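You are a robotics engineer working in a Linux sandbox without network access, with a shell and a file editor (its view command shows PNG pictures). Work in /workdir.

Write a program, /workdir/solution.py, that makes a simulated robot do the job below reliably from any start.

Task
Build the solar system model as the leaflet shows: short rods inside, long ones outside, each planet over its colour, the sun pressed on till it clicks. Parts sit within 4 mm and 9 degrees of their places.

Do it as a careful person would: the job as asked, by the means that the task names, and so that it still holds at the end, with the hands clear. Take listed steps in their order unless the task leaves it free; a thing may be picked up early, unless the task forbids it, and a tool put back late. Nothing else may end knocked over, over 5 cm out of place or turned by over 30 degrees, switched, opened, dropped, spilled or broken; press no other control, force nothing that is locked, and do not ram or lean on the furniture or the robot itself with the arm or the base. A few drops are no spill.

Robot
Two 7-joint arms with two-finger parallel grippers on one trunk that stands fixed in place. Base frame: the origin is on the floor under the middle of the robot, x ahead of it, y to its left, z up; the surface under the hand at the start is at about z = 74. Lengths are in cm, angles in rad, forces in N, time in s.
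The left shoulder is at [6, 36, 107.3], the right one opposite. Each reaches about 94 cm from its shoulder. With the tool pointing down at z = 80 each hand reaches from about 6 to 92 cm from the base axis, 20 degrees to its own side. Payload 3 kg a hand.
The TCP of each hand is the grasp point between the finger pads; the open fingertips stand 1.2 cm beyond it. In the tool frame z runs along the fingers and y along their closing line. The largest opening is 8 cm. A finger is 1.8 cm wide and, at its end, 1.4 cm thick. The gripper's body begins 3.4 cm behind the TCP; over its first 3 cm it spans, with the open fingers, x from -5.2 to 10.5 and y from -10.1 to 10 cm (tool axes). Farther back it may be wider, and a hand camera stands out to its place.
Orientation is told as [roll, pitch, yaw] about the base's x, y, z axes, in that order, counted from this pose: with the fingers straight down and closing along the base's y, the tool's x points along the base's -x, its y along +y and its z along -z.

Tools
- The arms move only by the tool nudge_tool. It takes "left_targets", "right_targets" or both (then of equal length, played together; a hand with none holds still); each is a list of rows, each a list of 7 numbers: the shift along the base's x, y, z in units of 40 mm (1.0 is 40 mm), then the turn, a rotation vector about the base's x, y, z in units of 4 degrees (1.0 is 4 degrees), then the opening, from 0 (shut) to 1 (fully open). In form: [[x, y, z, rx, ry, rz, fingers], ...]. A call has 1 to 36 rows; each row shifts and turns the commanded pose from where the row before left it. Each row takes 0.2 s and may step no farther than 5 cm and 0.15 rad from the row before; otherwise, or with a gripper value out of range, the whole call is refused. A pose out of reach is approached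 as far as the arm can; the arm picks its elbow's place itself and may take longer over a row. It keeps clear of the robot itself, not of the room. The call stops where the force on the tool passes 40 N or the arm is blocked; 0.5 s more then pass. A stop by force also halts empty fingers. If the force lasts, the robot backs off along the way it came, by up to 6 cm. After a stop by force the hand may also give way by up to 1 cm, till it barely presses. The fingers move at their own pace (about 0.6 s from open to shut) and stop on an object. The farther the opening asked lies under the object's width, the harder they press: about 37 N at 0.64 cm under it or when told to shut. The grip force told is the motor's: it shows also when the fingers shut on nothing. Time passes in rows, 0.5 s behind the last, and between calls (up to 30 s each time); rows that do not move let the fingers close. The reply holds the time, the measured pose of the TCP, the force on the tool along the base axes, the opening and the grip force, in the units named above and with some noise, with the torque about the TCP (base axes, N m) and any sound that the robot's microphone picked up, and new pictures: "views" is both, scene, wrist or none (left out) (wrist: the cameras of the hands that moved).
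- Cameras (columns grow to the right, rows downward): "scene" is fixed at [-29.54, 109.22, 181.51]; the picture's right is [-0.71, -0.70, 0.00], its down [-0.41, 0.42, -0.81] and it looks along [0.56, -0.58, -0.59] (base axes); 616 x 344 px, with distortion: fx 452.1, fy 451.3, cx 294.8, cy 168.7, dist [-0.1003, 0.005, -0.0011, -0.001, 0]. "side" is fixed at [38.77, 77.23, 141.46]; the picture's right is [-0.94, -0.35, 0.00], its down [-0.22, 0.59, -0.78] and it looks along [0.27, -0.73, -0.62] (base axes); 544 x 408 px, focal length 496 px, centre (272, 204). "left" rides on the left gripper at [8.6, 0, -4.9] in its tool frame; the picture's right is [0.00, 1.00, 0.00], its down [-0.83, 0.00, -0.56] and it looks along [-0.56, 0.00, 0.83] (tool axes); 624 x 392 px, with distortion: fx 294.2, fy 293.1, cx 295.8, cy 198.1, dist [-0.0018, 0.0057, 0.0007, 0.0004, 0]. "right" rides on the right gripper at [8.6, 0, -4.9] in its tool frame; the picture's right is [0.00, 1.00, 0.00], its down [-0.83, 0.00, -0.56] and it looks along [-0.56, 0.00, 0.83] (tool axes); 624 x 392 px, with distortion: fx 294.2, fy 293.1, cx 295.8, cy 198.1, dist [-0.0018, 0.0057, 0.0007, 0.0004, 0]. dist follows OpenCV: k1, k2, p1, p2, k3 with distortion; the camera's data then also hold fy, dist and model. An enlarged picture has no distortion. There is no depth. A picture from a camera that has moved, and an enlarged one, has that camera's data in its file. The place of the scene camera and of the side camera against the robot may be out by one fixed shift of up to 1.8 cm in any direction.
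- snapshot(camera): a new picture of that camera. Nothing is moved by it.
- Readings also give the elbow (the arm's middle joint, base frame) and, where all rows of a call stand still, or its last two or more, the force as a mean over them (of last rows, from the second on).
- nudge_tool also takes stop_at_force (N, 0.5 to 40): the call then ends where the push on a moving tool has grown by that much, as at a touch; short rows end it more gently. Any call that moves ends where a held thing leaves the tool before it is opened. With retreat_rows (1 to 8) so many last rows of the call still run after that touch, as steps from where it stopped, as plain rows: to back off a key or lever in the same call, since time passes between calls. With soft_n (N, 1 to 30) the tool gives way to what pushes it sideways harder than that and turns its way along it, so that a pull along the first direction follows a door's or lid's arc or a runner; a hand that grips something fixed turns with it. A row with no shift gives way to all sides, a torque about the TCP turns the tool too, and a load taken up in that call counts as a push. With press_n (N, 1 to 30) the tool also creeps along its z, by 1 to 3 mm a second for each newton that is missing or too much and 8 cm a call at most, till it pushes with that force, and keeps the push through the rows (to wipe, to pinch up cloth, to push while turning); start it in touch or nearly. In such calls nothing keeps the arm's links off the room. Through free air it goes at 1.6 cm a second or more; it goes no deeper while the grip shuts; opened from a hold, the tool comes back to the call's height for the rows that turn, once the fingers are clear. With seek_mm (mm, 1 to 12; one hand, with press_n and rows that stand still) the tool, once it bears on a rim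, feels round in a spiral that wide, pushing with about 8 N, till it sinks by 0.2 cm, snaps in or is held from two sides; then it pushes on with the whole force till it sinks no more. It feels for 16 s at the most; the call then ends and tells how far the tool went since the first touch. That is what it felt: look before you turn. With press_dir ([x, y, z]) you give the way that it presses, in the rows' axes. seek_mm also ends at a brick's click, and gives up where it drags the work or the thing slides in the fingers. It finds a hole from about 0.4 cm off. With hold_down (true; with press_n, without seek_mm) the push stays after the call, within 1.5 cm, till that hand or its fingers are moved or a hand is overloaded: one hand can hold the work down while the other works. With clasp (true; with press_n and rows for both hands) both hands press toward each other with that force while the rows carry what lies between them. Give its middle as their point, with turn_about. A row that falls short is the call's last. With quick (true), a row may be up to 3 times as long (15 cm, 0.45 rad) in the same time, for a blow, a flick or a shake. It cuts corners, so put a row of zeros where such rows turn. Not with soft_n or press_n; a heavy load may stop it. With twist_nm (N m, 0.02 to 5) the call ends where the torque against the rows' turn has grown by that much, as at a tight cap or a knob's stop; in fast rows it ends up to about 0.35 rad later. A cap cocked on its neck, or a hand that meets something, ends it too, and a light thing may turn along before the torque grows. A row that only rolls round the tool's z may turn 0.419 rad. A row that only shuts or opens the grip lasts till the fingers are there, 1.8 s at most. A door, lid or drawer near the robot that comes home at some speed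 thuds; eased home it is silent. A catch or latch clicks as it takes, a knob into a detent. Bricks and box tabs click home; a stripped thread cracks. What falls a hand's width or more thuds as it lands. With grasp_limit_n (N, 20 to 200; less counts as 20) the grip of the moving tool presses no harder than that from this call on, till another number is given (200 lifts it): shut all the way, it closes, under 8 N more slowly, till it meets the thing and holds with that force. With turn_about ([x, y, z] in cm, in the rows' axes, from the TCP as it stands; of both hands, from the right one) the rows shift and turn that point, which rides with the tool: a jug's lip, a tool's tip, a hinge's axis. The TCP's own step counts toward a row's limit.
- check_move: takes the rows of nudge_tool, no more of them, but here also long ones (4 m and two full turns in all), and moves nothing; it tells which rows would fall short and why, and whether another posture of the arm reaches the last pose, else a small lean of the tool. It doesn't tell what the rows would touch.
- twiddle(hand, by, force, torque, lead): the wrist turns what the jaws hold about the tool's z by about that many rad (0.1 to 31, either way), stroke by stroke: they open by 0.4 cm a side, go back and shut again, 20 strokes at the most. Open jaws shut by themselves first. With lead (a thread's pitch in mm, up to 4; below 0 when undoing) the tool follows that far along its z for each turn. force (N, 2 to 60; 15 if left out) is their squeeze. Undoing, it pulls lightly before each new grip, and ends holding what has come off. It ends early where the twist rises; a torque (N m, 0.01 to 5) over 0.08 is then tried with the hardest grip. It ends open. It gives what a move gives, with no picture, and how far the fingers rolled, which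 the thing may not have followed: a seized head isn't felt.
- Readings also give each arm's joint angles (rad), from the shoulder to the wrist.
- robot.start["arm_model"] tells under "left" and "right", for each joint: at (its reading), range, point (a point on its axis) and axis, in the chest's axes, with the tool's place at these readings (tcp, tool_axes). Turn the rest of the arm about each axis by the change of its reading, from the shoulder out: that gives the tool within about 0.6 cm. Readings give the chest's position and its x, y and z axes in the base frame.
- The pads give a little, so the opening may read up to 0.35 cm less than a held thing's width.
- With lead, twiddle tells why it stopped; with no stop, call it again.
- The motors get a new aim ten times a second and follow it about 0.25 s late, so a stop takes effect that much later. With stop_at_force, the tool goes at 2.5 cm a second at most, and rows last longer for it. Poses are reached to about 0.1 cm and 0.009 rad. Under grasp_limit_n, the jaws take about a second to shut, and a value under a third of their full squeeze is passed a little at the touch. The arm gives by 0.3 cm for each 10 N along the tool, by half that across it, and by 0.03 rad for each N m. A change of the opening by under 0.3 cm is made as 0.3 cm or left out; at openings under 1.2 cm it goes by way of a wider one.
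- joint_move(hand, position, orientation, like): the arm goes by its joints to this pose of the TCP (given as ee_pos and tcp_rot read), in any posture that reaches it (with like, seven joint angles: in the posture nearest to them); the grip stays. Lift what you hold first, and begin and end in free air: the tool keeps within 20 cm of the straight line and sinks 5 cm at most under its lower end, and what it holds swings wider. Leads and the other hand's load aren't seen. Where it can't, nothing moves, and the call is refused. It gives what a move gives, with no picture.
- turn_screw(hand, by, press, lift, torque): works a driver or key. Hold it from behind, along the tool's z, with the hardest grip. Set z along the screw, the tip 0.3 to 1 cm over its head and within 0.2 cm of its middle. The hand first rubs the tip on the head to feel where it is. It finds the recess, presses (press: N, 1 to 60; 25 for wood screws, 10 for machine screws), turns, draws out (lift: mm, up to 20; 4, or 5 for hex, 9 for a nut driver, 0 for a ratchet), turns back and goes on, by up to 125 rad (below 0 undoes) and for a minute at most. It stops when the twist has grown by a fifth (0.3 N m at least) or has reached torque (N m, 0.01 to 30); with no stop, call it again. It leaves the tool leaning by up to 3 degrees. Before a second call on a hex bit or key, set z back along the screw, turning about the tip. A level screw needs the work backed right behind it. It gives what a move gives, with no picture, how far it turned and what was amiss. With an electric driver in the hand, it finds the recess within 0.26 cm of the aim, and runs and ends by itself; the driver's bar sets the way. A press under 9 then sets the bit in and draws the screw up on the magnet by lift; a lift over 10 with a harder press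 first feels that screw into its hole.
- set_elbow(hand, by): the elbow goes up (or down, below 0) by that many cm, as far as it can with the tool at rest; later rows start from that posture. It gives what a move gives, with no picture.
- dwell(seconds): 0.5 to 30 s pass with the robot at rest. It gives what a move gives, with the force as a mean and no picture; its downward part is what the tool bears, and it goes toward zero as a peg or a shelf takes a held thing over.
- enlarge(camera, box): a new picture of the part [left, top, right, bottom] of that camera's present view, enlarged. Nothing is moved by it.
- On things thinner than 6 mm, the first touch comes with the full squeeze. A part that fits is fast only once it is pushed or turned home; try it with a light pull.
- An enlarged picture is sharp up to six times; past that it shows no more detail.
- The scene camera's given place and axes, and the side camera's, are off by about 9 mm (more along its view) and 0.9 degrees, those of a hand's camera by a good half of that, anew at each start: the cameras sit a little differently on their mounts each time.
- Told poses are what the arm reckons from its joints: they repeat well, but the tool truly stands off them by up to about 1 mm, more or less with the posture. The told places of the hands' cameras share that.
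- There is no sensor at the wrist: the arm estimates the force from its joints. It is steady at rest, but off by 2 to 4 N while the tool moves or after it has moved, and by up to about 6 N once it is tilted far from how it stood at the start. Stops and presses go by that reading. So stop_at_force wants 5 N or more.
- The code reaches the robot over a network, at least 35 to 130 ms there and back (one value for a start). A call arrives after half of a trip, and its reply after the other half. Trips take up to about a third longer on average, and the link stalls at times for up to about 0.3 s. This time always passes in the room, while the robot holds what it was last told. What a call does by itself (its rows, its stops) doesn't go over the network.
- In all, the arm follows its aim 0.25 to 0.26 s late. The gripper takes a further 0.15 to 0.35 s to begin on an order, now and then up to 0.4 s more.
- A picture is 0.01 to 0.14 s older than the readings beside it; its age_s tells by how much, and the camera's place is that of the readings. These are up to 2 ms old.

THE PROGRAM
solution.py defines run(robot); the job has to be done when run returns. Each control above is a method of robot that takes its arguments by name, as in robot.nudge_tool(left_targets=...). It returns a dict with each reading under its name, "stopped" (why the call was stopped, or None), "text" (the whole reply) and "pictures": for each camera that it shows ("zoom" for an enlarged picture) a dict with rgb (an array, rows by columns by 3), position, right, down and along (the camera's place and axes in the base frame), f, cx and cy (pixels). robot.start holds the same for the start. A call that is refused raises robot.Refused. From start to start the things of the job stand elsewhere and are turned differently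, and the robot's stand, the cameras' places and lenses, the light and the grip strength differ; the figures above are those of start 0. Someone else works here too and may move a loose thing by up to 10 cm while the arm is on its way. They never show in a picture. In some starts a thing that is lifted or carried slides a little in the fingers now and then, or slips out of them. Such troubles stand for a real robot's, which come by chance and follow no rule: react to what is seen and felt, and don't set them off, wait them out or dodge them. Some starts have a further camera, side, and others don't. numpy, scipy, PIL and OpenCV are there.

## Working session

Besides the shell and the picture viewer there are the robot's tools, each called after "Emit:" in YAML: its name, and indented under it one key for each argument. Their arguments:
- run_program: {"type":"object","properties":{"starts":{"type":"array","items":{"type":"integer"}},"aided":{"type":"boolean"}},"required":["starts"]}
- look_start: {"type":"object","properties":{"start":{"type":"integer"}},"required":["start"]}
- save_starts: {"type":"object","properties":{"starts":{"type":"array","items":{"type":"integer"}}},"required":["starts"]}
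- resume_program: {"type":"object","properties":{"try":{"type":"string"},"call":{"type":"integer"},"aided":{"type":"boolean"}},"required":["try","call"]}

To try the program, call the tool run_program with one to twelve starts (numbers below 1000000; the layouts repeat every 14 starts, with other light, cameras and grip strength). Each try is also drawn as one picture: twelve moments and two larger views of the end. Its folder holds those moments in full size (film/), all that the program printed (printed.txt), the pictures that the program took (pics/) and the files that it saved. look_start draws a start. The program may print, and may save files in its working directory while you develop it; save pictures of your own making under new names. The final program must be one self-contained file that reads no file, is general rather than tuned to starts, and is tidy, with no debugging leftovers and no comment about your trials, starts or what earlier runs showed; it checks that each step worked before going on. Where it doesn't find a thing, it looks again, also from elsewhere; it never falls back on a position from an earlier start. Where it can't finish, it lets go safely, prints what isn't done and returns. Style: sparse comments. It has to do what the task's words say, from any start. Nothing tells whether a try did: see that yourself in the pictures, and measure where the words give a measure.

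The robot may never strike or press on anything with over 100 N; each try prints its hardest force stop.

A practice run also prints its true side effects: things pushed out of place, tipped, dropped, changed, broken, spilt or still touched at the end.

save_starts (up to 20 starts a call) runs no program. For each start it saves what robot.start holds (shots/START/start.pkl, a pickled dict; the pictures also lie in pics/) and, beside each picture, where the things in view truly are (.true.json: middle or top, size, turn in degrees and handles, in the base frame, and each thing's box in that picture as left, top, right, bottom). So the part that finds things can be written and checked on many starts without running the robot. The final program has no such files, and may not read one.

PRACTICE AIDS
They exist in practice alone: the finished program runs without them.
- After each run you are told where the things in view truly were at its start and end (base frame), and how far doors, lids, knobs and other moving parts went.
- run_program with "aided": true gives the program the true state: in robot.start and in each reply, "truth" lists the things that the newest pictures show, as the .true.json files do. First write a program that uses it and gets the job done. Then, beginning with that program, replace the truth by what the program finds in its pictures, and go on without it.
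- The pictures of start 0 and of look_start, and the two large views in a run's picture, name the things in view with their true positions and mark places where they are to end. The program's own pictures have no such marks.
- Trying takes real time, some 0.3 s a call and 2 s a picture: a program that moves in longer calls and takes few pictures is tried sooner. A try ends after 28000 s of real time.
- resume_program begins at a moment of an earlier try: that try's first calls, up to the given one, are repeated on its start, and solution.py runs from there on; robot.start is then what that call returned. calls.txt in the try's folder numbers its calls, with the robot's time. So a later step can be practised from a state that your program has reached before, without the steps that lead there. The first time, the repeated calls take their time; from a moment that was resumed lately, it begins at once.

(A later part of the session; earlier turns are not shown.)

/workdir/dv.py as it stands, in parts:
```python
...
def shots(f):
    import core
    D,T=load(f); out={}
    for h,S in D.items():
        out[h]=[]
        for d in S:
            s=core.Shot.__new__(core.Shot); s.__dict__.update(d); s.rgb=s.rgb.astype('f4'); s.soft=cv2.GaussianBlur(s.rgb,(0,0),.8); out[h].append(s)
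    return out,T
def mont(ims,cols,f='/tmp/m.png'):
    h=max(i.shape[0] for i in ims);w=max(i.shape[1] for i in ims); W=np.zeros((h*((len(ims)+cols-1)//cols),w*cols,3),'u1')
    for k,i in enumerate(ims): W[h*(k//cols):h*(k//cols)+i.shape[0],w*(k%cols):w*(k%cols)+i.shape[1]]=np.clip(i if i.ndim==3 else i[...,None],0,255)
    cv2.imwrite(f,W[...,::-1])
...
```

```bash
cd /workdir && ls && wc -l src/*.py && cat src/a_head.py src/b_arm.py
```

```text
core.py
dv.py
fit0.py
kin.py
lib0.py
mk.py
mont.py
pics
runs
shots
solution.py
src
start0
study.py
study2.py
t_survey.py
tab.py
   91 src/a_head.py
  175 src/b_arm.py
   72 src/c_shot.py
  120 src/d_fit.py
  458 total
"""Builds the solar system model in the leaflet's order: sun, short rods, inner planets, long rods, outer planets."""
from dataclasses import dataclass

import cv2
import numpy as np
from scipy.optimize import least_squares
from scipy.spatial.transform import Rotation

UP = np.array([0.0, 0.0, 1.0])

# The kit, in cm. Heights on the base count from its printed plate.
BASE_R, BASE_H, MAT_H = 15.0, 1.8, 0.6
ORBITS = np.array([5.2, 6.4, 7.6, 8.8, 10.1, 11.3, 12.5, 13.7])
SOCKET_TURNS = np.radians(180 + 137.5 * np.arange(8))
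SOCKET_H, SOCKET_R, SPOT_R = 1.5, 0.78, 1.27
POST_H, POST_R, PIN_H = 5.5, 0.9, 2.0
ROD_R, SHORT, LONG = 0.4, 5.5, 9.0
HOLDER_H, HOLDER_R = 2.0, 1.05
RING_R = 2.9


class Trouble(Exception):
    """A step did not work."""


def unit(v):
    v = np.asarray(v, float)
    return v / np.maximum(np.linalg.norm(v, axis=-1, keepdims=True), 1e-9)


def dist(a, b=0.0):
    return np.linalg.norm(np.asarray(a, float) - b, axis=-1)


def angle(a, b):
    return np.degrees(np.arccos(np.clip((unit(a) * unit(b)).sum(-1), -1, 1)))


def turn(vec):
    return Rotation.from_rotvec(vec).as_matrix()


def turn_of(matrix):
    return Rotation.from_matrix(matrix).as_rotvec()


def about(axis, a):
    """Rotation matrices about the x, y or z axis (0, 1, 2) for an array of angles."""
    a = np.asarray(a, float)
    i, j = (axis + 1) % 3, (axis + 2) % 3
    m = np.zeros(a.shape + (3, 3))
    m[..., axis, axis] = 1
    m[..., i, i] = m[..., j, j] = np.cos(a)
    m[..., j, i] = np.sin(a)
    m[..., i, j] = -np.sin(a)
    return m


def swing(a, b):
    """The shortest turn from direction a to direction b, as a rotation vector."""
    axis = np.cross(a, b)
    if dist(axis) < 1e-6:
        axis = across(a)[0]
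    return unit(axis) * np.radians(angle(a, b))


def across(v):
    """Two unit vectors square to v and to each other."""
    v = unit(v)
    a = unit(np.cross(v, np.where(np.abs(v[..., 2:]) < 0.9, UP, [1.0, 0, 0])))
    return a, np.cross(v, a)


def attitude(heading, lean):
    """Tool axes with the camera on the side of heading and the fingers leaning that way (degrees)."""
    return about(2, np.radians(heading)) @ about(1, -np.radians(lean)) @ np.diag([1.0, -1, -1])


def ring(n):
    a = np.arange(n) * 2 * np.pi / n
    return np.stack([np.cos(a), np.sin(a), 0 * a], -1)


def grid(*axes):
    return np.stack(np.meshgrid(*axes, indexing="ij"), -1).reshape(-1, len(axes))


def chain(a, b, radius):
    """Balls (x, y, z, r) that fill a bar from a to b."""
    points = np.linspace(a, b, int(dist(a, b) / (1.2 * radius)) + 2)
    return np.c_[points, np.full(len(points), radius)]


# ---------------------------------------------------------------- the gripper's shape

def gripper_boxes(width):
    """Middles, half sizes and axes of boxes that hold the gripper, in the tool frame."""
    w = width / 2
    boxes = [((0, 0, -4.7), (2.2, 10.3, 1.4), 0), ((0, 0, -8.5), (3.1, 10.3, 2.5), 0),
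             ((-4.05, 0, -6.1), (1.15, 1.6, 1.8), 0), ((8.75, 0, -6.5), (1.3, 1.4, 1.3), -34),
             ((5.2, 0, -8.45), (2.7, 0.6, 0.6), -22), ((0, 0, -17), (4.5, 4.5, 6), 0)]
    for s in (1, -1):
        boxes += [((0, s * (w + 0.7), 0.1), (0.9, 0.7, 1.1), 0), ((0, s * (w + 1.4), -1.6), (1.0, 0.7, 0.6), 0),
                  ((0, s * (w + 1.5), -2.8), (1.05, 1.2, 0.6), 0)]
    middles, halves, tilts = (np.array(column, float) for column in zip(*boxes))
    return middles, halves, about(1, np.radians(tilts))


def gripper_points(width, per_edge=2):
    middles, halves, axes = gripper_boxes(width)
    lattice = grid(*[np.linspace(-1, 1, per_edge)] * 3)
    return (middles[:, None] + np.einsum("bij,bkj->bki", axes, halves[:, None] * lattice)).reshape(-1, 3)


def gripper_gap(points, width):
    """Distance of points (tool frame) from the gripper."""
    gap = np.full(points.shape[:-1], np.inf)
    for middle, half, axes in zip(*gripper_boxes(width)):
        gap = np.minimum(gap, dist(np.maximum(np.abs((points - middle) @ axes) - half, 0)))
    return gap


# ---------------------------------------------------------------- one arm

class Arm:
    UPPER, FORE, ELBOW, WRIST, TOOL = 31.6, 38.4, 8.25, 8.8, 20.7

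    def __init__(self, robot, side):
        self.robot, self.side = robot, side
        self.sign = -1 if side == "left" else 1
        start = robot.start
        model = start["arm_model"][side]
        self.shoulder = np.array(start["chest position"]) + np.array(model["point"][0]) @ np.array(start["chest axes"])
        self.low, self.high = np.array(model["range"]).T
        self.read(start)
        self.aim = (self.pos, self.rot)
        self.opening = 8.0
        self.held = None
        self.mount = None
        self.fix = np.zeros(6)

    def read(self, reply):
        side = self.side
        self.pos = np.array(reply[side + "_ee_pos"], float)
        self.rot = Rotation.from_euler("xyz", reply[side + "_tcp_rot"]).as_matrix() @ np.diag([-1.0, 1, -1])
        self.joints = np.array(reply[side + "_joint angles"], float)
        self.force = np.array(reply[side + "_wrist_force"], float)
        self.width = reply[side + "_gripper_width"]

    def posture(self, pos, rot):
        """For each pose: the strain of the easiest posture (inf if there is none), its last joint, elbow and wrist."""
        pos, rot = np.reshape(pos, (-1, 3)), np.reshape(rot, (-1, 3, 3))
        q7 = np.linspace(self.low[6] + 0.08, self.high[6] - 0.08, 80)
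        frame = rot[:, None] @ about(2, -self.sign * q7)
        span = pos[:, None] - frame @ np.array([-self.WRIST, 0, self.TOOL]) - self.shoulder
        a, b, length = np.hypot(self.ELBOW, self.UPPER), np.hypot(self.ELBOW, self.FORE), dist(span)
        straight = np.arctan2(self.ELBOW, self.UPPER) + np.arctan2(self.ELBOW, self.FORE)
        q4 = straight + np.arccos(np.clip((length ** 2 - a * a - b * b) / (2 * a * b), -1, 1))
        vx = self.ELBOW * (np.cos(q4) - 1) - self.UPPER * np.sin(q4)
        vz = self.ELBOW * np.sin(q4) + self.UPPER * np.cos(q4) + self.FORE
        local = np.einsum("nmij,nmi->nmj", frame, span)
        sine = -local[..., 1] / vx
        q5 = np.arcsin(np.clip(sine, -1, 1))
        q5 = np.stack([q5, np.copysign(np.pi, q5) - q5])
        q6 = (np.arctan2(vx * np.cos(q5), vz) - np.arctan2(local[..., 0], local[..., 2]) + 2) % (2 * np.pi) - 2
        upper = frame @ about(1, -q6) @ about(2, -q5) @ about(1, -q4)
        line = unit(span)
        swivel = angle(np.cross(upper[..., 2], line), np.cross(UP, line))
        slack = a + b - length
        margin = np.minimum(np.minimum(q6 - self.low[5], self.high[5] - q6), self.high[3] - q4)
        strain = ((swivel / 40) ** 2 + (q5 / 1.8) ** 2 + 0.5 / np.maximum(slack, 0.01) + 0.06 / np.maximum(margin, 0.01)
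                  + 0.06 / np.minimum(q7 - self.low[6], self.high[6] - q7))
        strain = np.where((np.abs(sine) < 1) & (slack > 0.35) & (margin > 0.08) & (swivel < 60) & (np.abs(q5) < 2.6),
                          strain, np.inf)
        n = np.arange(len(pos))
        branch, k = np.divmod(strain.transpose(1, 0, 2).reshape(len(pos), -1).argmin(1), len(q7))
        elbow = self.shoulder + upper[branch, n, k] @ np.array([self.ELBOW, 0, self.UPPER])
        return strain[branch, n, k], q7[k], elbow, self.shoulder + span[n, k]

    def strain(self, pos, rot):
        return self.posture(pos, rot)[0]

    def path(self, poses, step=2.6, begin=None):
        """Eased straight legs through the poses; each winds the wrist the way that its last joint allows."""
        (p0, r0), q0 = (self.aim, self.joints[6]) if begin is None else (begin, self.posture(*begin)[1][0])
        legs = []
        for p1, r1 in poses:
            tip = swing(r0[:, 2], r1[:, 2])
            twist = turn_of((turn(tip) @ r0).T @ r1)[2]
            if dist(tip) + abs(twist) > 0.05:
                strain, q1 = (value[0] for value in self.posture(p1, r1)[:2])
                if np.isfinite(strain):
                    twist += 2 * np.pi * np.round((self.sign * (q1 - q0) - twist) / (2 * np.pi))
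                    q0 = q1
            least = max(dist(p1, p0) / step, np.hypot(dist(tip), twist) / 0.125, 1)
            n = int(np.ceil(least)) + (2 if least > 1.5 else 0)
            pace = np.minimum(np.minimum(np.arange(n) + 1, n - np.arange(n)) / 2.0, 1)
            s = np.cumsum(pace)[:, None] / pace.sum()
            legs.append((p0 + s * (p1 - p0), turn(s * tip) @ r0 @ about(2, s[:, 0] * twist)))
            p0, r0 = np.asarray(p1, float), r1
        return legs

    def rows(self, positions, rotations):
        shifts = np.diff(np.r_[[self.aim[0]], positions], axis=0) / 4
        before = np.r_[[self.aim[1]], rotations[:-1]]
        turns = np.degrees(turn_of(rotations @ before.transpose(0, 2, 1))) / 4
        return np.c_[shifts, turns, np.full(len(shifts), self.opening / 8)].tolist()

    def can_follow(self, legs):
        positions, rotations = (np.concatenate(part) for part in zip(*legs))
        ends = np.cumsum([len(leg[0]) for leg in legs]) - 1
        keep = np.union1d(ends, np.linspace(0, ends[-1], 36 - len(ends)).astype(int))
        try:
            reply = self.robot.check_move(**{self.side + "_targets": self.rows(positions[keep], rotations[keep])})
        except self.robot.Refused:
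            return False
        return "every row is in reach" in reply["text"]

    def call(self, rows, **options):
        reply = self.robot.nudge_tool(**{self.side + "_targets": rows}, **options)
        self.read(reply)
        return reply

    def follow(self, legs, free=True, **options):
        """Runs the legs and comes to rest. Gives the last reply."""
        positions, rotations = (np.concatenate(part) for part in zip(*legs))
        positions, rotations = np.r_[positions, [positions[-1]] * 2], np.r_[rotations, [rotations[-1]] * 2]
        ends = list(np.cumsum([len(leg[0]) for leg in legs])[:-1]) + [len(positions)]
        done = 0
        while done < len(positions):
            end = max([e for e in ends if done < e <= done + 36], default=done + min(36, (len(positions) - done) // 2))
            reply = self.call(self.rows(positions[done:end], rotations[done:end]), **options)
            self.aim, done = (positions[end - 1], rotations[end - 1]), end
            if reply["stopped"]:
                self.aim = (self.pos, self.rot)
                return reply
        if free:
            # The arm stops a little off its aim, at random; a lasting offset means that the aim is elsewhere.
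            shift, tip = self.pos - self.aim[0], turn_of(self.rot @ self.aim[1].T)
            self.aim = (self.aim[0] + shift * (1 if dist(shift) > 0.25 else 0.3),
                        turn(tip * (1 if dist(tip) > 0.025 else 0.3)) @ self.aim[1])
        return reply

    def move(self, pos, rot=None, step=2.6, **options):
        return self.follow(self.path([(np.asarray(pos, float), self.aim[1] if rot is None else rot)], step), **options)

    def shift(self, by, **options):
        return self.move(self.aim[0] + by, **options)

    def fingers(self, opening):
        self.opening = float(np.clip(opening, 0, 8))
        return self.call([[0] * 6 + [self.opening / 8]] * 2)

    def look(self, at=None, radius=None):
        """A picture of the hand's camera; with a place given, enlarged to a ball of that radius around it."""
        box = None
        if at is not None:
            wide = Shot(self, self.lens, (self.pos, self.rot))
            rows, cols = self.lens["rgb"].shape[:2]
            half = np.clip(1.1 * wide.fx * radius / max(wide.local(at)[2], 1), rows / 10, rows / 2)
            half = np.array([half * cols / rows, half])
            middle = np.clip(wide.project(at), half, np.array([cols, rows]) - half)
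            box = np.r_[np.ceil(middle - half), np.floor(middle + half)].astype(int).tolist()
        if box is None:
            return Shot(self, self.robot.snapshot(camera=self.side)["pictures"][self.side])
        return Shot(self, self.robot.enlarge(camera=self.side, box=box)["pictures"]["zoom"])
```

```bash
cd /workdir && cat src/c_shot.py src/d_fit.py dv.py t_survey.py mk.py mont.py
```

```text
# ---------------------------------------------------------------- pictures

def told_pose(picture):
    u, _, vt = np.linalg.svd(np.array([picture["right"], picture["down"], picture["along"]], float).T)
    return np.array(picture["position"], float), u @ vt


class Shot:
    """A hand camera's picture without distortion, with the tool's pose and the corrected camera pose."""

    def __init__(self, arm, picture, tool=None):
        self.fx, self.cx, self.cy = picture["f"], picture["cx"], picture["cy"]
        self.fy = picture.get("fy", self.fx)
        self.mount, self.width = arm.mount, arm.width
        if tool is None:
            pos, rot = told_pose(picture)
            rot = rot @ self.mount[1].T
            tool = pos - rot @ self.mount[0], rot
            rgb = np.ascontiguousarray(picture["rgb"], np.float32)
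            if picture.get("dist") is not None:
                lens = np.array([[self.fx, 0, self.cx], [0, self.fy, self.cy], [0, 0, 1]])
                maps = cv2.initUndistortRectifyMap(lens, np.array(picture["dist"], float), None, lens,
                                                   rgb.shape[1::-1], cv2.CV_32FC1)
                rgb = cv2.remap(rgb, *maps, cv2.INTER_CUBIC, borderMode=cv2.BORDER_REPLICATE)
            self.rgb = rgb
            self.soft = cv2.GaussianBlur(rgb, (0, 0), 0.8)
        self.tool = tool
        self.correct(arm.fix)

    def correct(self, fix):
        pos, rot = self.tool
        self.pos = pos + rot @ (self.mount[0] + fix[:3])
        self.rot = rot @ self.mount[1] @ turn(fix[3:])
        return self

    def to_tool(self, points):
        return (points - self.tool[0]) @ self.tool[1]

    def from_tool(self, points):
        return self.tool[0] + points @ self.tool[1].T

    def local(self, points):
        return (points - self.pos) @ self.rot

    def project(self, points):
        p = self.local(points)
        depth = np.maximum(p[..., 2], 0.1)
        return np.stack([self.cx + self.fx * p[..., 0] / depth, self.cy + self.fy * p[..., 1] / depth], -1)

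    def ray(self, uv):
        x, y = (uv[..., 0] - self.cx) / self.fx, (uv[..., 1] - self.cy) / self.fy
        return unit(np.stack([x, y, np.ones_like(x)], -1) @ self.rot.T)

    def on_level(self, uv, z):
        ray = self.ray(uv)
        return self.pos + ray * ((z - self.pos[2]) / np.minimum(ray[..., 2:], -1e-3))

    def inside(self, uv, border=2):
        rows, cols = self.rgb.shape[:2]
        return (uv[..., 0] > border) & (uv[..., 0] < cols - 1 - border) & (uv[..., 1] > border) & (uv[..., 1] < rows - 1 - border)

    def pixels(self, uv, image=None):
        image = self.soft if image is None else image
        flat = np.asarray(uv, np.float32).reshape(-1, 2)
        padded = np.r_[flat, np.zeros((-len(flat) % 1024, 2), np.float32)].reshape(-1, 1024, 2)
        values = cv2.remap(image, padded, None, cv2.INTER_LINEAR, borderMode=cv2.BORDER_REPLICATE)
        return values.reshape((-1,) + image.shape[2:])[:len(flat)].reshape(uv.shape[:-1] + image.shape[2:])

    def colours(self, points, image=None):
        return self.pixels(self.project(points), image)


# ---------------------------------------------------------------- fitting shapes to edges

def edge_response(profile):
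    return dist(profile[:, 2:], profile[:, :-2])


def dark_edge_response(profile):
    grey = np.log(np.maximum(profile.sum(-1), 0) + 30)
    return 40 * np.maximum(grey[:, 2:] - grey[:, :-2], 0)


def line_response(profile):
    grey = profile.sum(-1)
    side = np.pad(grey, ((0, 0), (5, 5)), mode="edge")
    navy = np.median(profile[..., 2] - 1.02 * profile[..., 0], axis=1) > 0
    return (np.maximum(grey - np.maximum(side[:, :-10], side[:, 10:]), 0) * navy[:, None])[:, 1:-1]


def trace(shot, points, beside, span, response, floor):
    """Seeks the edge near each point, along the way to its neighbour. Gives places, normals and weights."""
    uv = shot.project(points)
    tangent = unit(shot.project(points + np.cross(beside[0], beside[1]) * 0.01) - uv)
    normal = tangent[:, ::-1] * [1, -1]
    normal *= np.sign(((shot.project(points + 0.01 * beside[0]) - uv) * normal).sum(-1, keepdims=True))
    steps = np.arange(-span - 3, span + 3.01, 0.5)
    line = uv[:, None] + steps[:, None] * normal[:, None]
    profile = sum(shot.pixels(line + k * tangent[:, None]) for k in (-1, 0, 1)) / 3
    strength = response(profile)
    steps = steps[1:-1]
    k = (strength * np.exp(-0.7 * (steps / span) ** 2) * (np.abs(steps) <= span)).argmax(1).clip(1, len(steps) - 2)
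    a, b, c = (strength[np.arange(len(k)), k + j] for j in (-1, 0, 1))
    peak = (b >= a) & (b >= c) & shot.inside(uv, 3)
    offset = steps[k] + 0.25 * (a - c) / np.minimum(a - 2 * b + c, -1e-6) * peak
    return uv + offset[:, None] * normal, normal, peak * np.clip(b / floor - 0.5, 0, 1)


def fit_edges(shots, curves, start, spread, spans):
    """Fits parameters so that curves(x, shot) lie on picture edges; gives them and the share of points on an edge.

    A curve is (points, (outward, square to outward and to the curve), visible, response, floor)."""
    x, start, share = np.array(start, float), np.array(start, float), 0.0
    for span in spans:
        marks = []
        for shot in shots:
            found = []
            for points, beside, visible, response, floor in curves(x, shot):
                place, normal, weight = trace(shot, points, beside, span, response, floor)
                found.append((place, normal, weight * visible, visible & shot.inside(shot.project(points), 3)))
            marks.append([np.concatenate(part) for part in zip(*found)])

        def misses(y):
            return np.concatenate([((shot.project(np.concatenate([c[0] for c in curves(y, shot)])) - place) * normal).sum(-1)
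                                   for shot, (place, normal, _, _) in zip(shots, marks)])

        weight, visible = (np.concatenate([m[i] for m in marks]) for i in (2, 3))
        scale = max(0.25 * span, 0.5)

        def cost(y):
            miss = misses(y) / scale
            return np.r_[np.sign(miss) * np.sqrt(weight * np.log1p(miss ** 2)), (y - start) / spread]

        x = least_squares(cost, x, x_scale=spread, max_nfev=12).x
        share = (weight * (np.abs(misses(x)) < max(1.0, 0.5 * span))).sum() / max(visible.sum(), 12)
    return x, share


def hidden(shot, points, balls=()):
    """Whether the camera's own fingers or one of the balls (x, y, z, r) lie before the points."""
    eye = shot.to_tool(shot.pos)
    way = shot.to_tool(points) - eye
    way = np.where(np.abs(way) < 1e-6, 1e-6, way)
    covered = np.zeros(points.shape[:-1], bool)
    middles, halves, _ = gripper_boxes(shot.width)
    for middle, half in zip(middles[6:], halves[6:] + 0.08):
        a, b = (middle - half - eye) / way, (middle + half - eye) / way
        near, far = np.minimum(a, b).max(-1), np.maximum(a, b).min(-1)
        covered |= (near < far) & (near < 1) & (far > 0)
    way, length = unit(points - shot.pos), dist(points, shot.pos)
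    for ball in balls:
        along = way @ (ball[:3] - shot.pos)
        covered |= (dist(ball[:3], shot.pos) ** 2 - along ** 2 < ball[3] ** 2) & (along < length) & (along > 0)
    return covered


# ---------------------------------------------------------------- the camera's mount, from the finger pads

def pad_edges(width):
    """Points on the outline of the dark pads, with the outward direction and the normal of their face."""
    front, top, heel, back = 0.88, 1.05, -0.45, width / 2 + 0.88
    inner, t = width / 2 + 0.15, np.linspace(0.08, 0.92, 12)[:, None]
    points, outward, facing = [], [], []
    for s in (1, -1):
        for a, b, out, face in (((front, back, heel), (front, back, top), (0, 1, 0), (1, 0, 0)),
                                ((front, back - 0.06, heel), (-front, back - 0.06, heel), (0, 1, 0), (0, 0, 1)),
                                ((front, inner, top), (front, back, top), (0, 0, 1), (1, 0, 0)),
                                ((-front, inner, heel + 0.05), (-front, back - 0.1, heel + 0.05), (-1, 0, 0), (0, 0, 1))):
            points.append((np.array(a) + t * np.subtract(b, a)) * [1, s, 1])
            outward.append(np.tile(np.multiply(out, [1, s, 1]), (len(t), 1)))
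            facing.append(np.tile(face, (len(t), 1)))
    return (np.concatenate(part).astype(float) for part in (points, outward, facing))


def pad_curve(shot):
    points, outward, facing = pad_edges(shot.width)
    rot = shot.tool[1].T
    return shot.from_tool(points), (outward @ rot, facing @ rot), np.ones(len(points), bool), dark_edge_response, 3.0


def mount_from_pads(shot):
    points, outward, _ = pad_edges(shot.width)
    shot.correct(np.zeros(6))
    shifts = grid(*[np.arange(-1.0, 1.01, 0.08)] * 3)
    grey = np.log(np.maximum(shot.soft.sum(-1), 0) + 30)
    moved = points[::2] - shifts[:, None]
    contrast = (shot.colours(shot.from_tool(moved + 0.1 * outward[::2]), grey)
                - shot.colours(shot.from_tool(moved - 0.1 * outward[::2]), grey))
    start = np.r_[shifts[contrast.clip(-0.3, 0.9).mean(1).argmax()], 0, 0, 0]
    return fit_edges([shot], lambda x, s: [pad_curve(s.correct(x))], start, [0.5] * 3 + [0.004] * 3, (4, 2.5, 1.5))
import numpy as np, pickle, cv2
from scipy.spatial.transform import Rotation as Rot
from scipy.optimize import least_squares
from scipy.ndimage import map_coordinates, gaussian_filter
np.set_printoptions(precision=3,suppress=True,linewidth=150)
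R0=np.diag([-1.,1,-1])
def rpy2R(r): return Rot.from_euler('xyz',r).as_matrix()@R0
def load(f): return pickle.load(open(f,'rb'))
def camRt(p):
    R=np.array([p['right'],p['down'],p['along']]).T; u,_,vt=np.linalg.svd(R); return u@vt,np.array(p['position'],float)
def proj(p,X,d=None):
    R,t=camRt(p)
    if d is not None: t=t+R@d[:3]; R=R@Rot.from_rotvec(d[3:]).as_matrix()
    c=(np.asarray(X,float)-t)@R; x=c[...,0]/c[...,2]; y=c[...,1]/c[...,2]
    if 'dist' in p:
        k1,k2,p1,p2,k3=p['dist']; r=x*x+y*y; s=1+k1*r+k2*r*r+k3*r**3
        x,y=x*s+2*p1*x*y+p2*(r+2*x*x),y*s+p1*(r+2*y*y)+2*p2*x*y
    return np.stack([p['cx']+p['f']*x,p['cy']+p.get('fy',p['f'])*y],-1)
def samp(im,uv): 
    return cv2.remap(im,uv[...,0].astype('f4'),uv[...,1].astype('f4'),cv2.INTER_LINEAR)
def shots(f):
    import core
    D,T=load(f); out={}
    for h,S in D.items():
        out[h]=[]
        for d in S:
            s=core.Shot.__new__(core.Shot); s.__dict__.update(d); s.rgb=s.rgb.astype('f4'); s.soft=cv2.GaussianBlur(s.rgb,(0,0),.8); out[h].append(s)
    return out,T
def mont(ims,cols,f='/tmp/m.png'):
    h=max(i.shape[0] for i in ims);w=max(i.shape[1] for i in ims); W=np.zeros((h*((len(ims)+cols-1)//cols),w*cols,3),'u1')
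    for k,i in enumerate(ims): W[h*(k//cols):h*(k//cols)+i.shape[0],w*(k%cols):w*(k%cols)+i.shape[1]]=np.clip(i if i.ndim==3 else i[...,None],0,255)
    cv2.imwrite(f,W[...,::-1])
class FakeRobot:
    def __init__(s,start): s.start=start
def start_shots(n):
    import core,json
    d=load(f'/workdir/shots/{n}/start.pkl'); out={}
    for h in('left','right'):
        a=core.Arm(FakeRobot(d),h); a.lens=d['pictures'][h]; p,r=core.told_pose(a.lens); a.mount=(a.rot.T@(p-a.pos),a.rot.T@r)
        out[h]=(a,core.Shot(a,a.lens))
    T={}
    for c in d['pictures']:
        for t in json.load(open(f'/workdir/shots/{n}/pics/000_{c}.true.json'))['things']: T[(t['name'],tuple(t['centre']))]=t
    return out,list(T.values())
def draw(s,curves,box=None,k=3,col=(255,0,255)):
    r,c=s.rgb.shape[:2]; x0,y0,x1,y1=box or (0,0,c,r)
    im=cv2.resize(np.clip(s.rgb[y0:y1,x0:x1],0,255).astype('u1'),None,fx=k,fy=k,interpolation=cv2.INTER_CUBIC)
    for X in curves:
        for u in (s.project(np.reshape(X,(-1,3)))-[x0,y0]+.5)*k-.5:
            if 0<=u[0]<im.shape[1]-1 and 0<=u[1]<im.shape[0]-1: im[int(u[1]+.5),int(u[0]+.5)]=col
    return im
import pickle
def setup(robot):
    A={}
    for h in('left','right'):
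        a=A[h]=Arm(robot,h); a.lens=robot.start['pictures'][h]; p,r=told_pose(a.lens); a.mount=(a.rot.T@(p-a.pos),a.rot.T@r)
    return A
def run(robot):
    A=setup(robot); out={}
    T=robot.start['truth']; by=[t for t in T if t['name']=='model base'][0]['centre'][1]
    for a in A.values():
        r=a.follow(a.path([(np.array([56,-40.*a.sign,104]),attitude(0,34))],4)); print(r['stopped'],a.pos,a.joints)
    for h,a in A.items():
        S=[]
        for x,y,f in((64,by-a.sign*34,0),(66,by-a.sign*22,0),(70,-a.sign*8,a.sign*15)):
            a.move([x,y,100],attitude(f,34),4); S.append(a.look())
        a.fingers(3); S.append(a.look()); a.fingers(8)
        a.move([56,-40.*a.sign,104],attitude(0,34),4)
        out[h]=S
    for S in out.values():
        for s in S: s.soft=None; s.rgb=np.clip(s.rgb+.5,0,255).astype('u1')
    pickle.dump(({h:[s.__dict__ for s in S] for h,S in out.items()},T),open('survey.pkl','wb'))
import sys,glob
s=''.join(open(f).read() for f in sorted(glob.glob('/workdir/src/*.py')))
open('/workdir/core.py','w').write(s)
for t in sys.argv[1:]: s+='\n\n'+open(t).read()
open('/workdir/solution.py','w').write(s)
import sys
from PIL import Image
d=sys.argv[1]; cols=int(sys.argv[2]); names=sys.argv[3:]
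ims=[Image.open(f'{d}/{n}.png' if not n.endswith('.png') else n) for n in names]
w=max(i.size[0] for i in ims);h=max(i.size[1] for i in ims)
W=Image.new('RGB',(w*cols,h*((len(ims)+cols-1)//cols)))
for i,m in enumerate(ims): W.paste(m,(w*(i%cols),h*(i//cols)))
W.save('/tmp/m.png')
```

```bash
cd /workdir && python3 -c "
import dv,core,numpy as np
S,T=dv.shots('runs/009_start5/survey.pkl')
dv.mont([s.rgb for s in S['left'][:3]]+[s.rgb for s in S['right'][:3]],3)
for t in T: print(t)
"; ls runs shots/0 shots/0/pics; cat study2.py | head -80
```

```text
{'name': 'model base', 'centre': [78.5, 1.0, 79.2], 'size': [30.0, 30.0, 9.3], 'yaw': -90.0, 'tilt': 0, 'foot_top_z': [74.6, 83.9]}
{'name': 'short rod', 'centre': [68.5, 39.5, 77.3], 'size': [0.8, 0.8, 5.5], 'yaw': -90.0, 'tilt': 0, 'foot_top_z': [74.6, 80.1]}
{'name': 'grey planet', 'centre': [57.9, 30.7, 75.0], 'size': [2.2, 2.2, 1.9], 'yaw': 91.0, 'tilt': 0, 'foot_top_z': [74.0, 75.9]}
{'name': 'short rod', 'centre': [68.5, 33.7, 77.3], 'size': [0.8, 0.8, 5.5], 'yaw': -90.0, 'tilt': 0, 'foot_top_z': [74.6, 80.1]}
{'name': 'yellow planet', 'centre': [56.7, 23.4, 75.3], 'size': [2.9, 2.9, 2.7], 'yaw': -143.0, 'tilt': 0, 'foot_top_z': [74.0, 76.7]}
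{'name': 'short rod', 'centre': [68.5, 27.9, 77.3], 'size': [0.8, 0.8, 5.5], 'yaw': -90.0, 'tilt': 0, 'foot_top_z': [74.6, 80.1]}
{'name': 'blue and green planet', 'centre': [63.5, 20.4, 76.1], 'size': [3.2, 3.2, 3.0], 'yaw': 101.0, 'tilt': 0, 'foot_top_z': [74.6, 77.6]}
{'name': 'short rod', 'centre': [68.5, 22.1, 77.3], 'size': [0.8, 0.8, 5.5], 'yaw': -90.0, 'tilt': 0, 'foot_top_z': [74.6, 80.1]}
{'name': 'red planet', 'centre': [74.6, 36.4, 75.7], 'size': [2.5, 2.5, 2.3], 'yaw': 11.0, 'tilt': 0, 'foot_top_z': [74.6, 76.9]}
{'name': 'long rod', 'centre': [68.5, -19.5, 79.1], 'size': [0.8, 0.8, 9.0], 'yaw': -90.0, 'tilt': 0, 'foot_top_z': [74.6, 83.6]}
{'name': 'striped brown planet', 'centre': [55.0, -27.8, 76.5], 'size': [5.2, 5.2, 5.0], 'yaw': -108.0, 'tilt': 148, 'foot_top_z': [72.4, 80.5]}
{'name': 'long rod', 'centre': [68.5, -25.3, 79.1], 'size': [0.8, 0.8, 9.0], 'yaw': -90.0, 'tilt': 0, 'foot_top_z': [74.6, 83.6]}
{'name': 'ringed planet', 'centre': [83.8, -46.6, 75.9], 'size': [5.8, 5.5, 3.8], 'yaw': -14.0, 'tilt': 0, 'foot_top_z': [74.0, 77.8]}
{'name': 'long rod', 'centre': [68.5, -31.1, 79.1], 'size': [0.8, 0.8, 9.0], 'yaw': -90.0, 'tilt': 0, 'foot_top_z': [74.6, 83.6]}
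{'name': 'teal planet', 'centre': [85.5, -20.0, 76.4], 'size': [3.7, 3.7, 3.5], 'yaw': -90.0, 'tilt': 0, 'foot_top_z': [74.6, 78.1]}
{'name': 'long rod', 'centre': [68.5, -36.9, 79.1], 'size': [0.8, 0.8, 9.0], 'yaw': -90.0, 'tilt': 0, 'foot_top_z': [74.6, 83.6]}
runs:
002_start0
003_start0
005_start5
006_start0
007_start0
008_start0
009_start11
009_start5

shots/0:
pics
start.pkl

shots/0/pics:
000_left.json
000_left.png
000_left.true.json
000_right.json
000_right.png
000_right.true.json
000_scene.json
000_scene.png
000_scene.true.json
000_side.json
000_side.png
000_side.true.json
from study import *
import study
from scipy.spatial.transform import Rotation as Rot
study.SW=45; study.T5=.9
for bx,by in((78.5,13),(78.5,11),(79.5,11),(78.5,8.5),(78.5,6),(78.5,1)):
  P=[np.array([bx+r*np.cos(np.radians(180+137.5*k)),by+r*np.sin(np.radians(180+137.5*k))]) for k,r in enumerate(ORB)]
  for kind,z,rolls in(('rod',82.6,[0]),('rod',83.1,[0]),('pl',82.7,[0]),('pl',83.1,[0]),('pl',82.7,[-20,-10,10,20])):
    G=[(f,t,r) for f in range(-180,180,6) for t in range(-25,61,5) for r in rolls]; RR=np.array([TR(*g[:2])@Rot.from_euler('x',g[2],degrees=True).as_matrix() for g in G])
    O=np.array([[bx,by,84.55,2.8]]+[[*P[j],81.5,.4] for j in(0,2,3)])
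    p=np.tile(np.r_[P[1],z],(len(G),1)); c=clear(p,RR,1.6 if kind=='rod' else 3.7,O); out=[]
    sel=np.where(c>-.3)[0]
    for h in('left','right'):
        m=ik(h,p[sel],RR[sel]); sc=np.where(m>.4,c[sel],-9); 
        out.append(h[0]+' '+' '.join(f'{G[sel[i]]}:{c[sel[i]]:.1f}/{m[i]:.1f}' for i in np.argsort(-sc)[:2] if sc[i]>-1))
    print(bx,by,kind,z,len(rolls),out)
```

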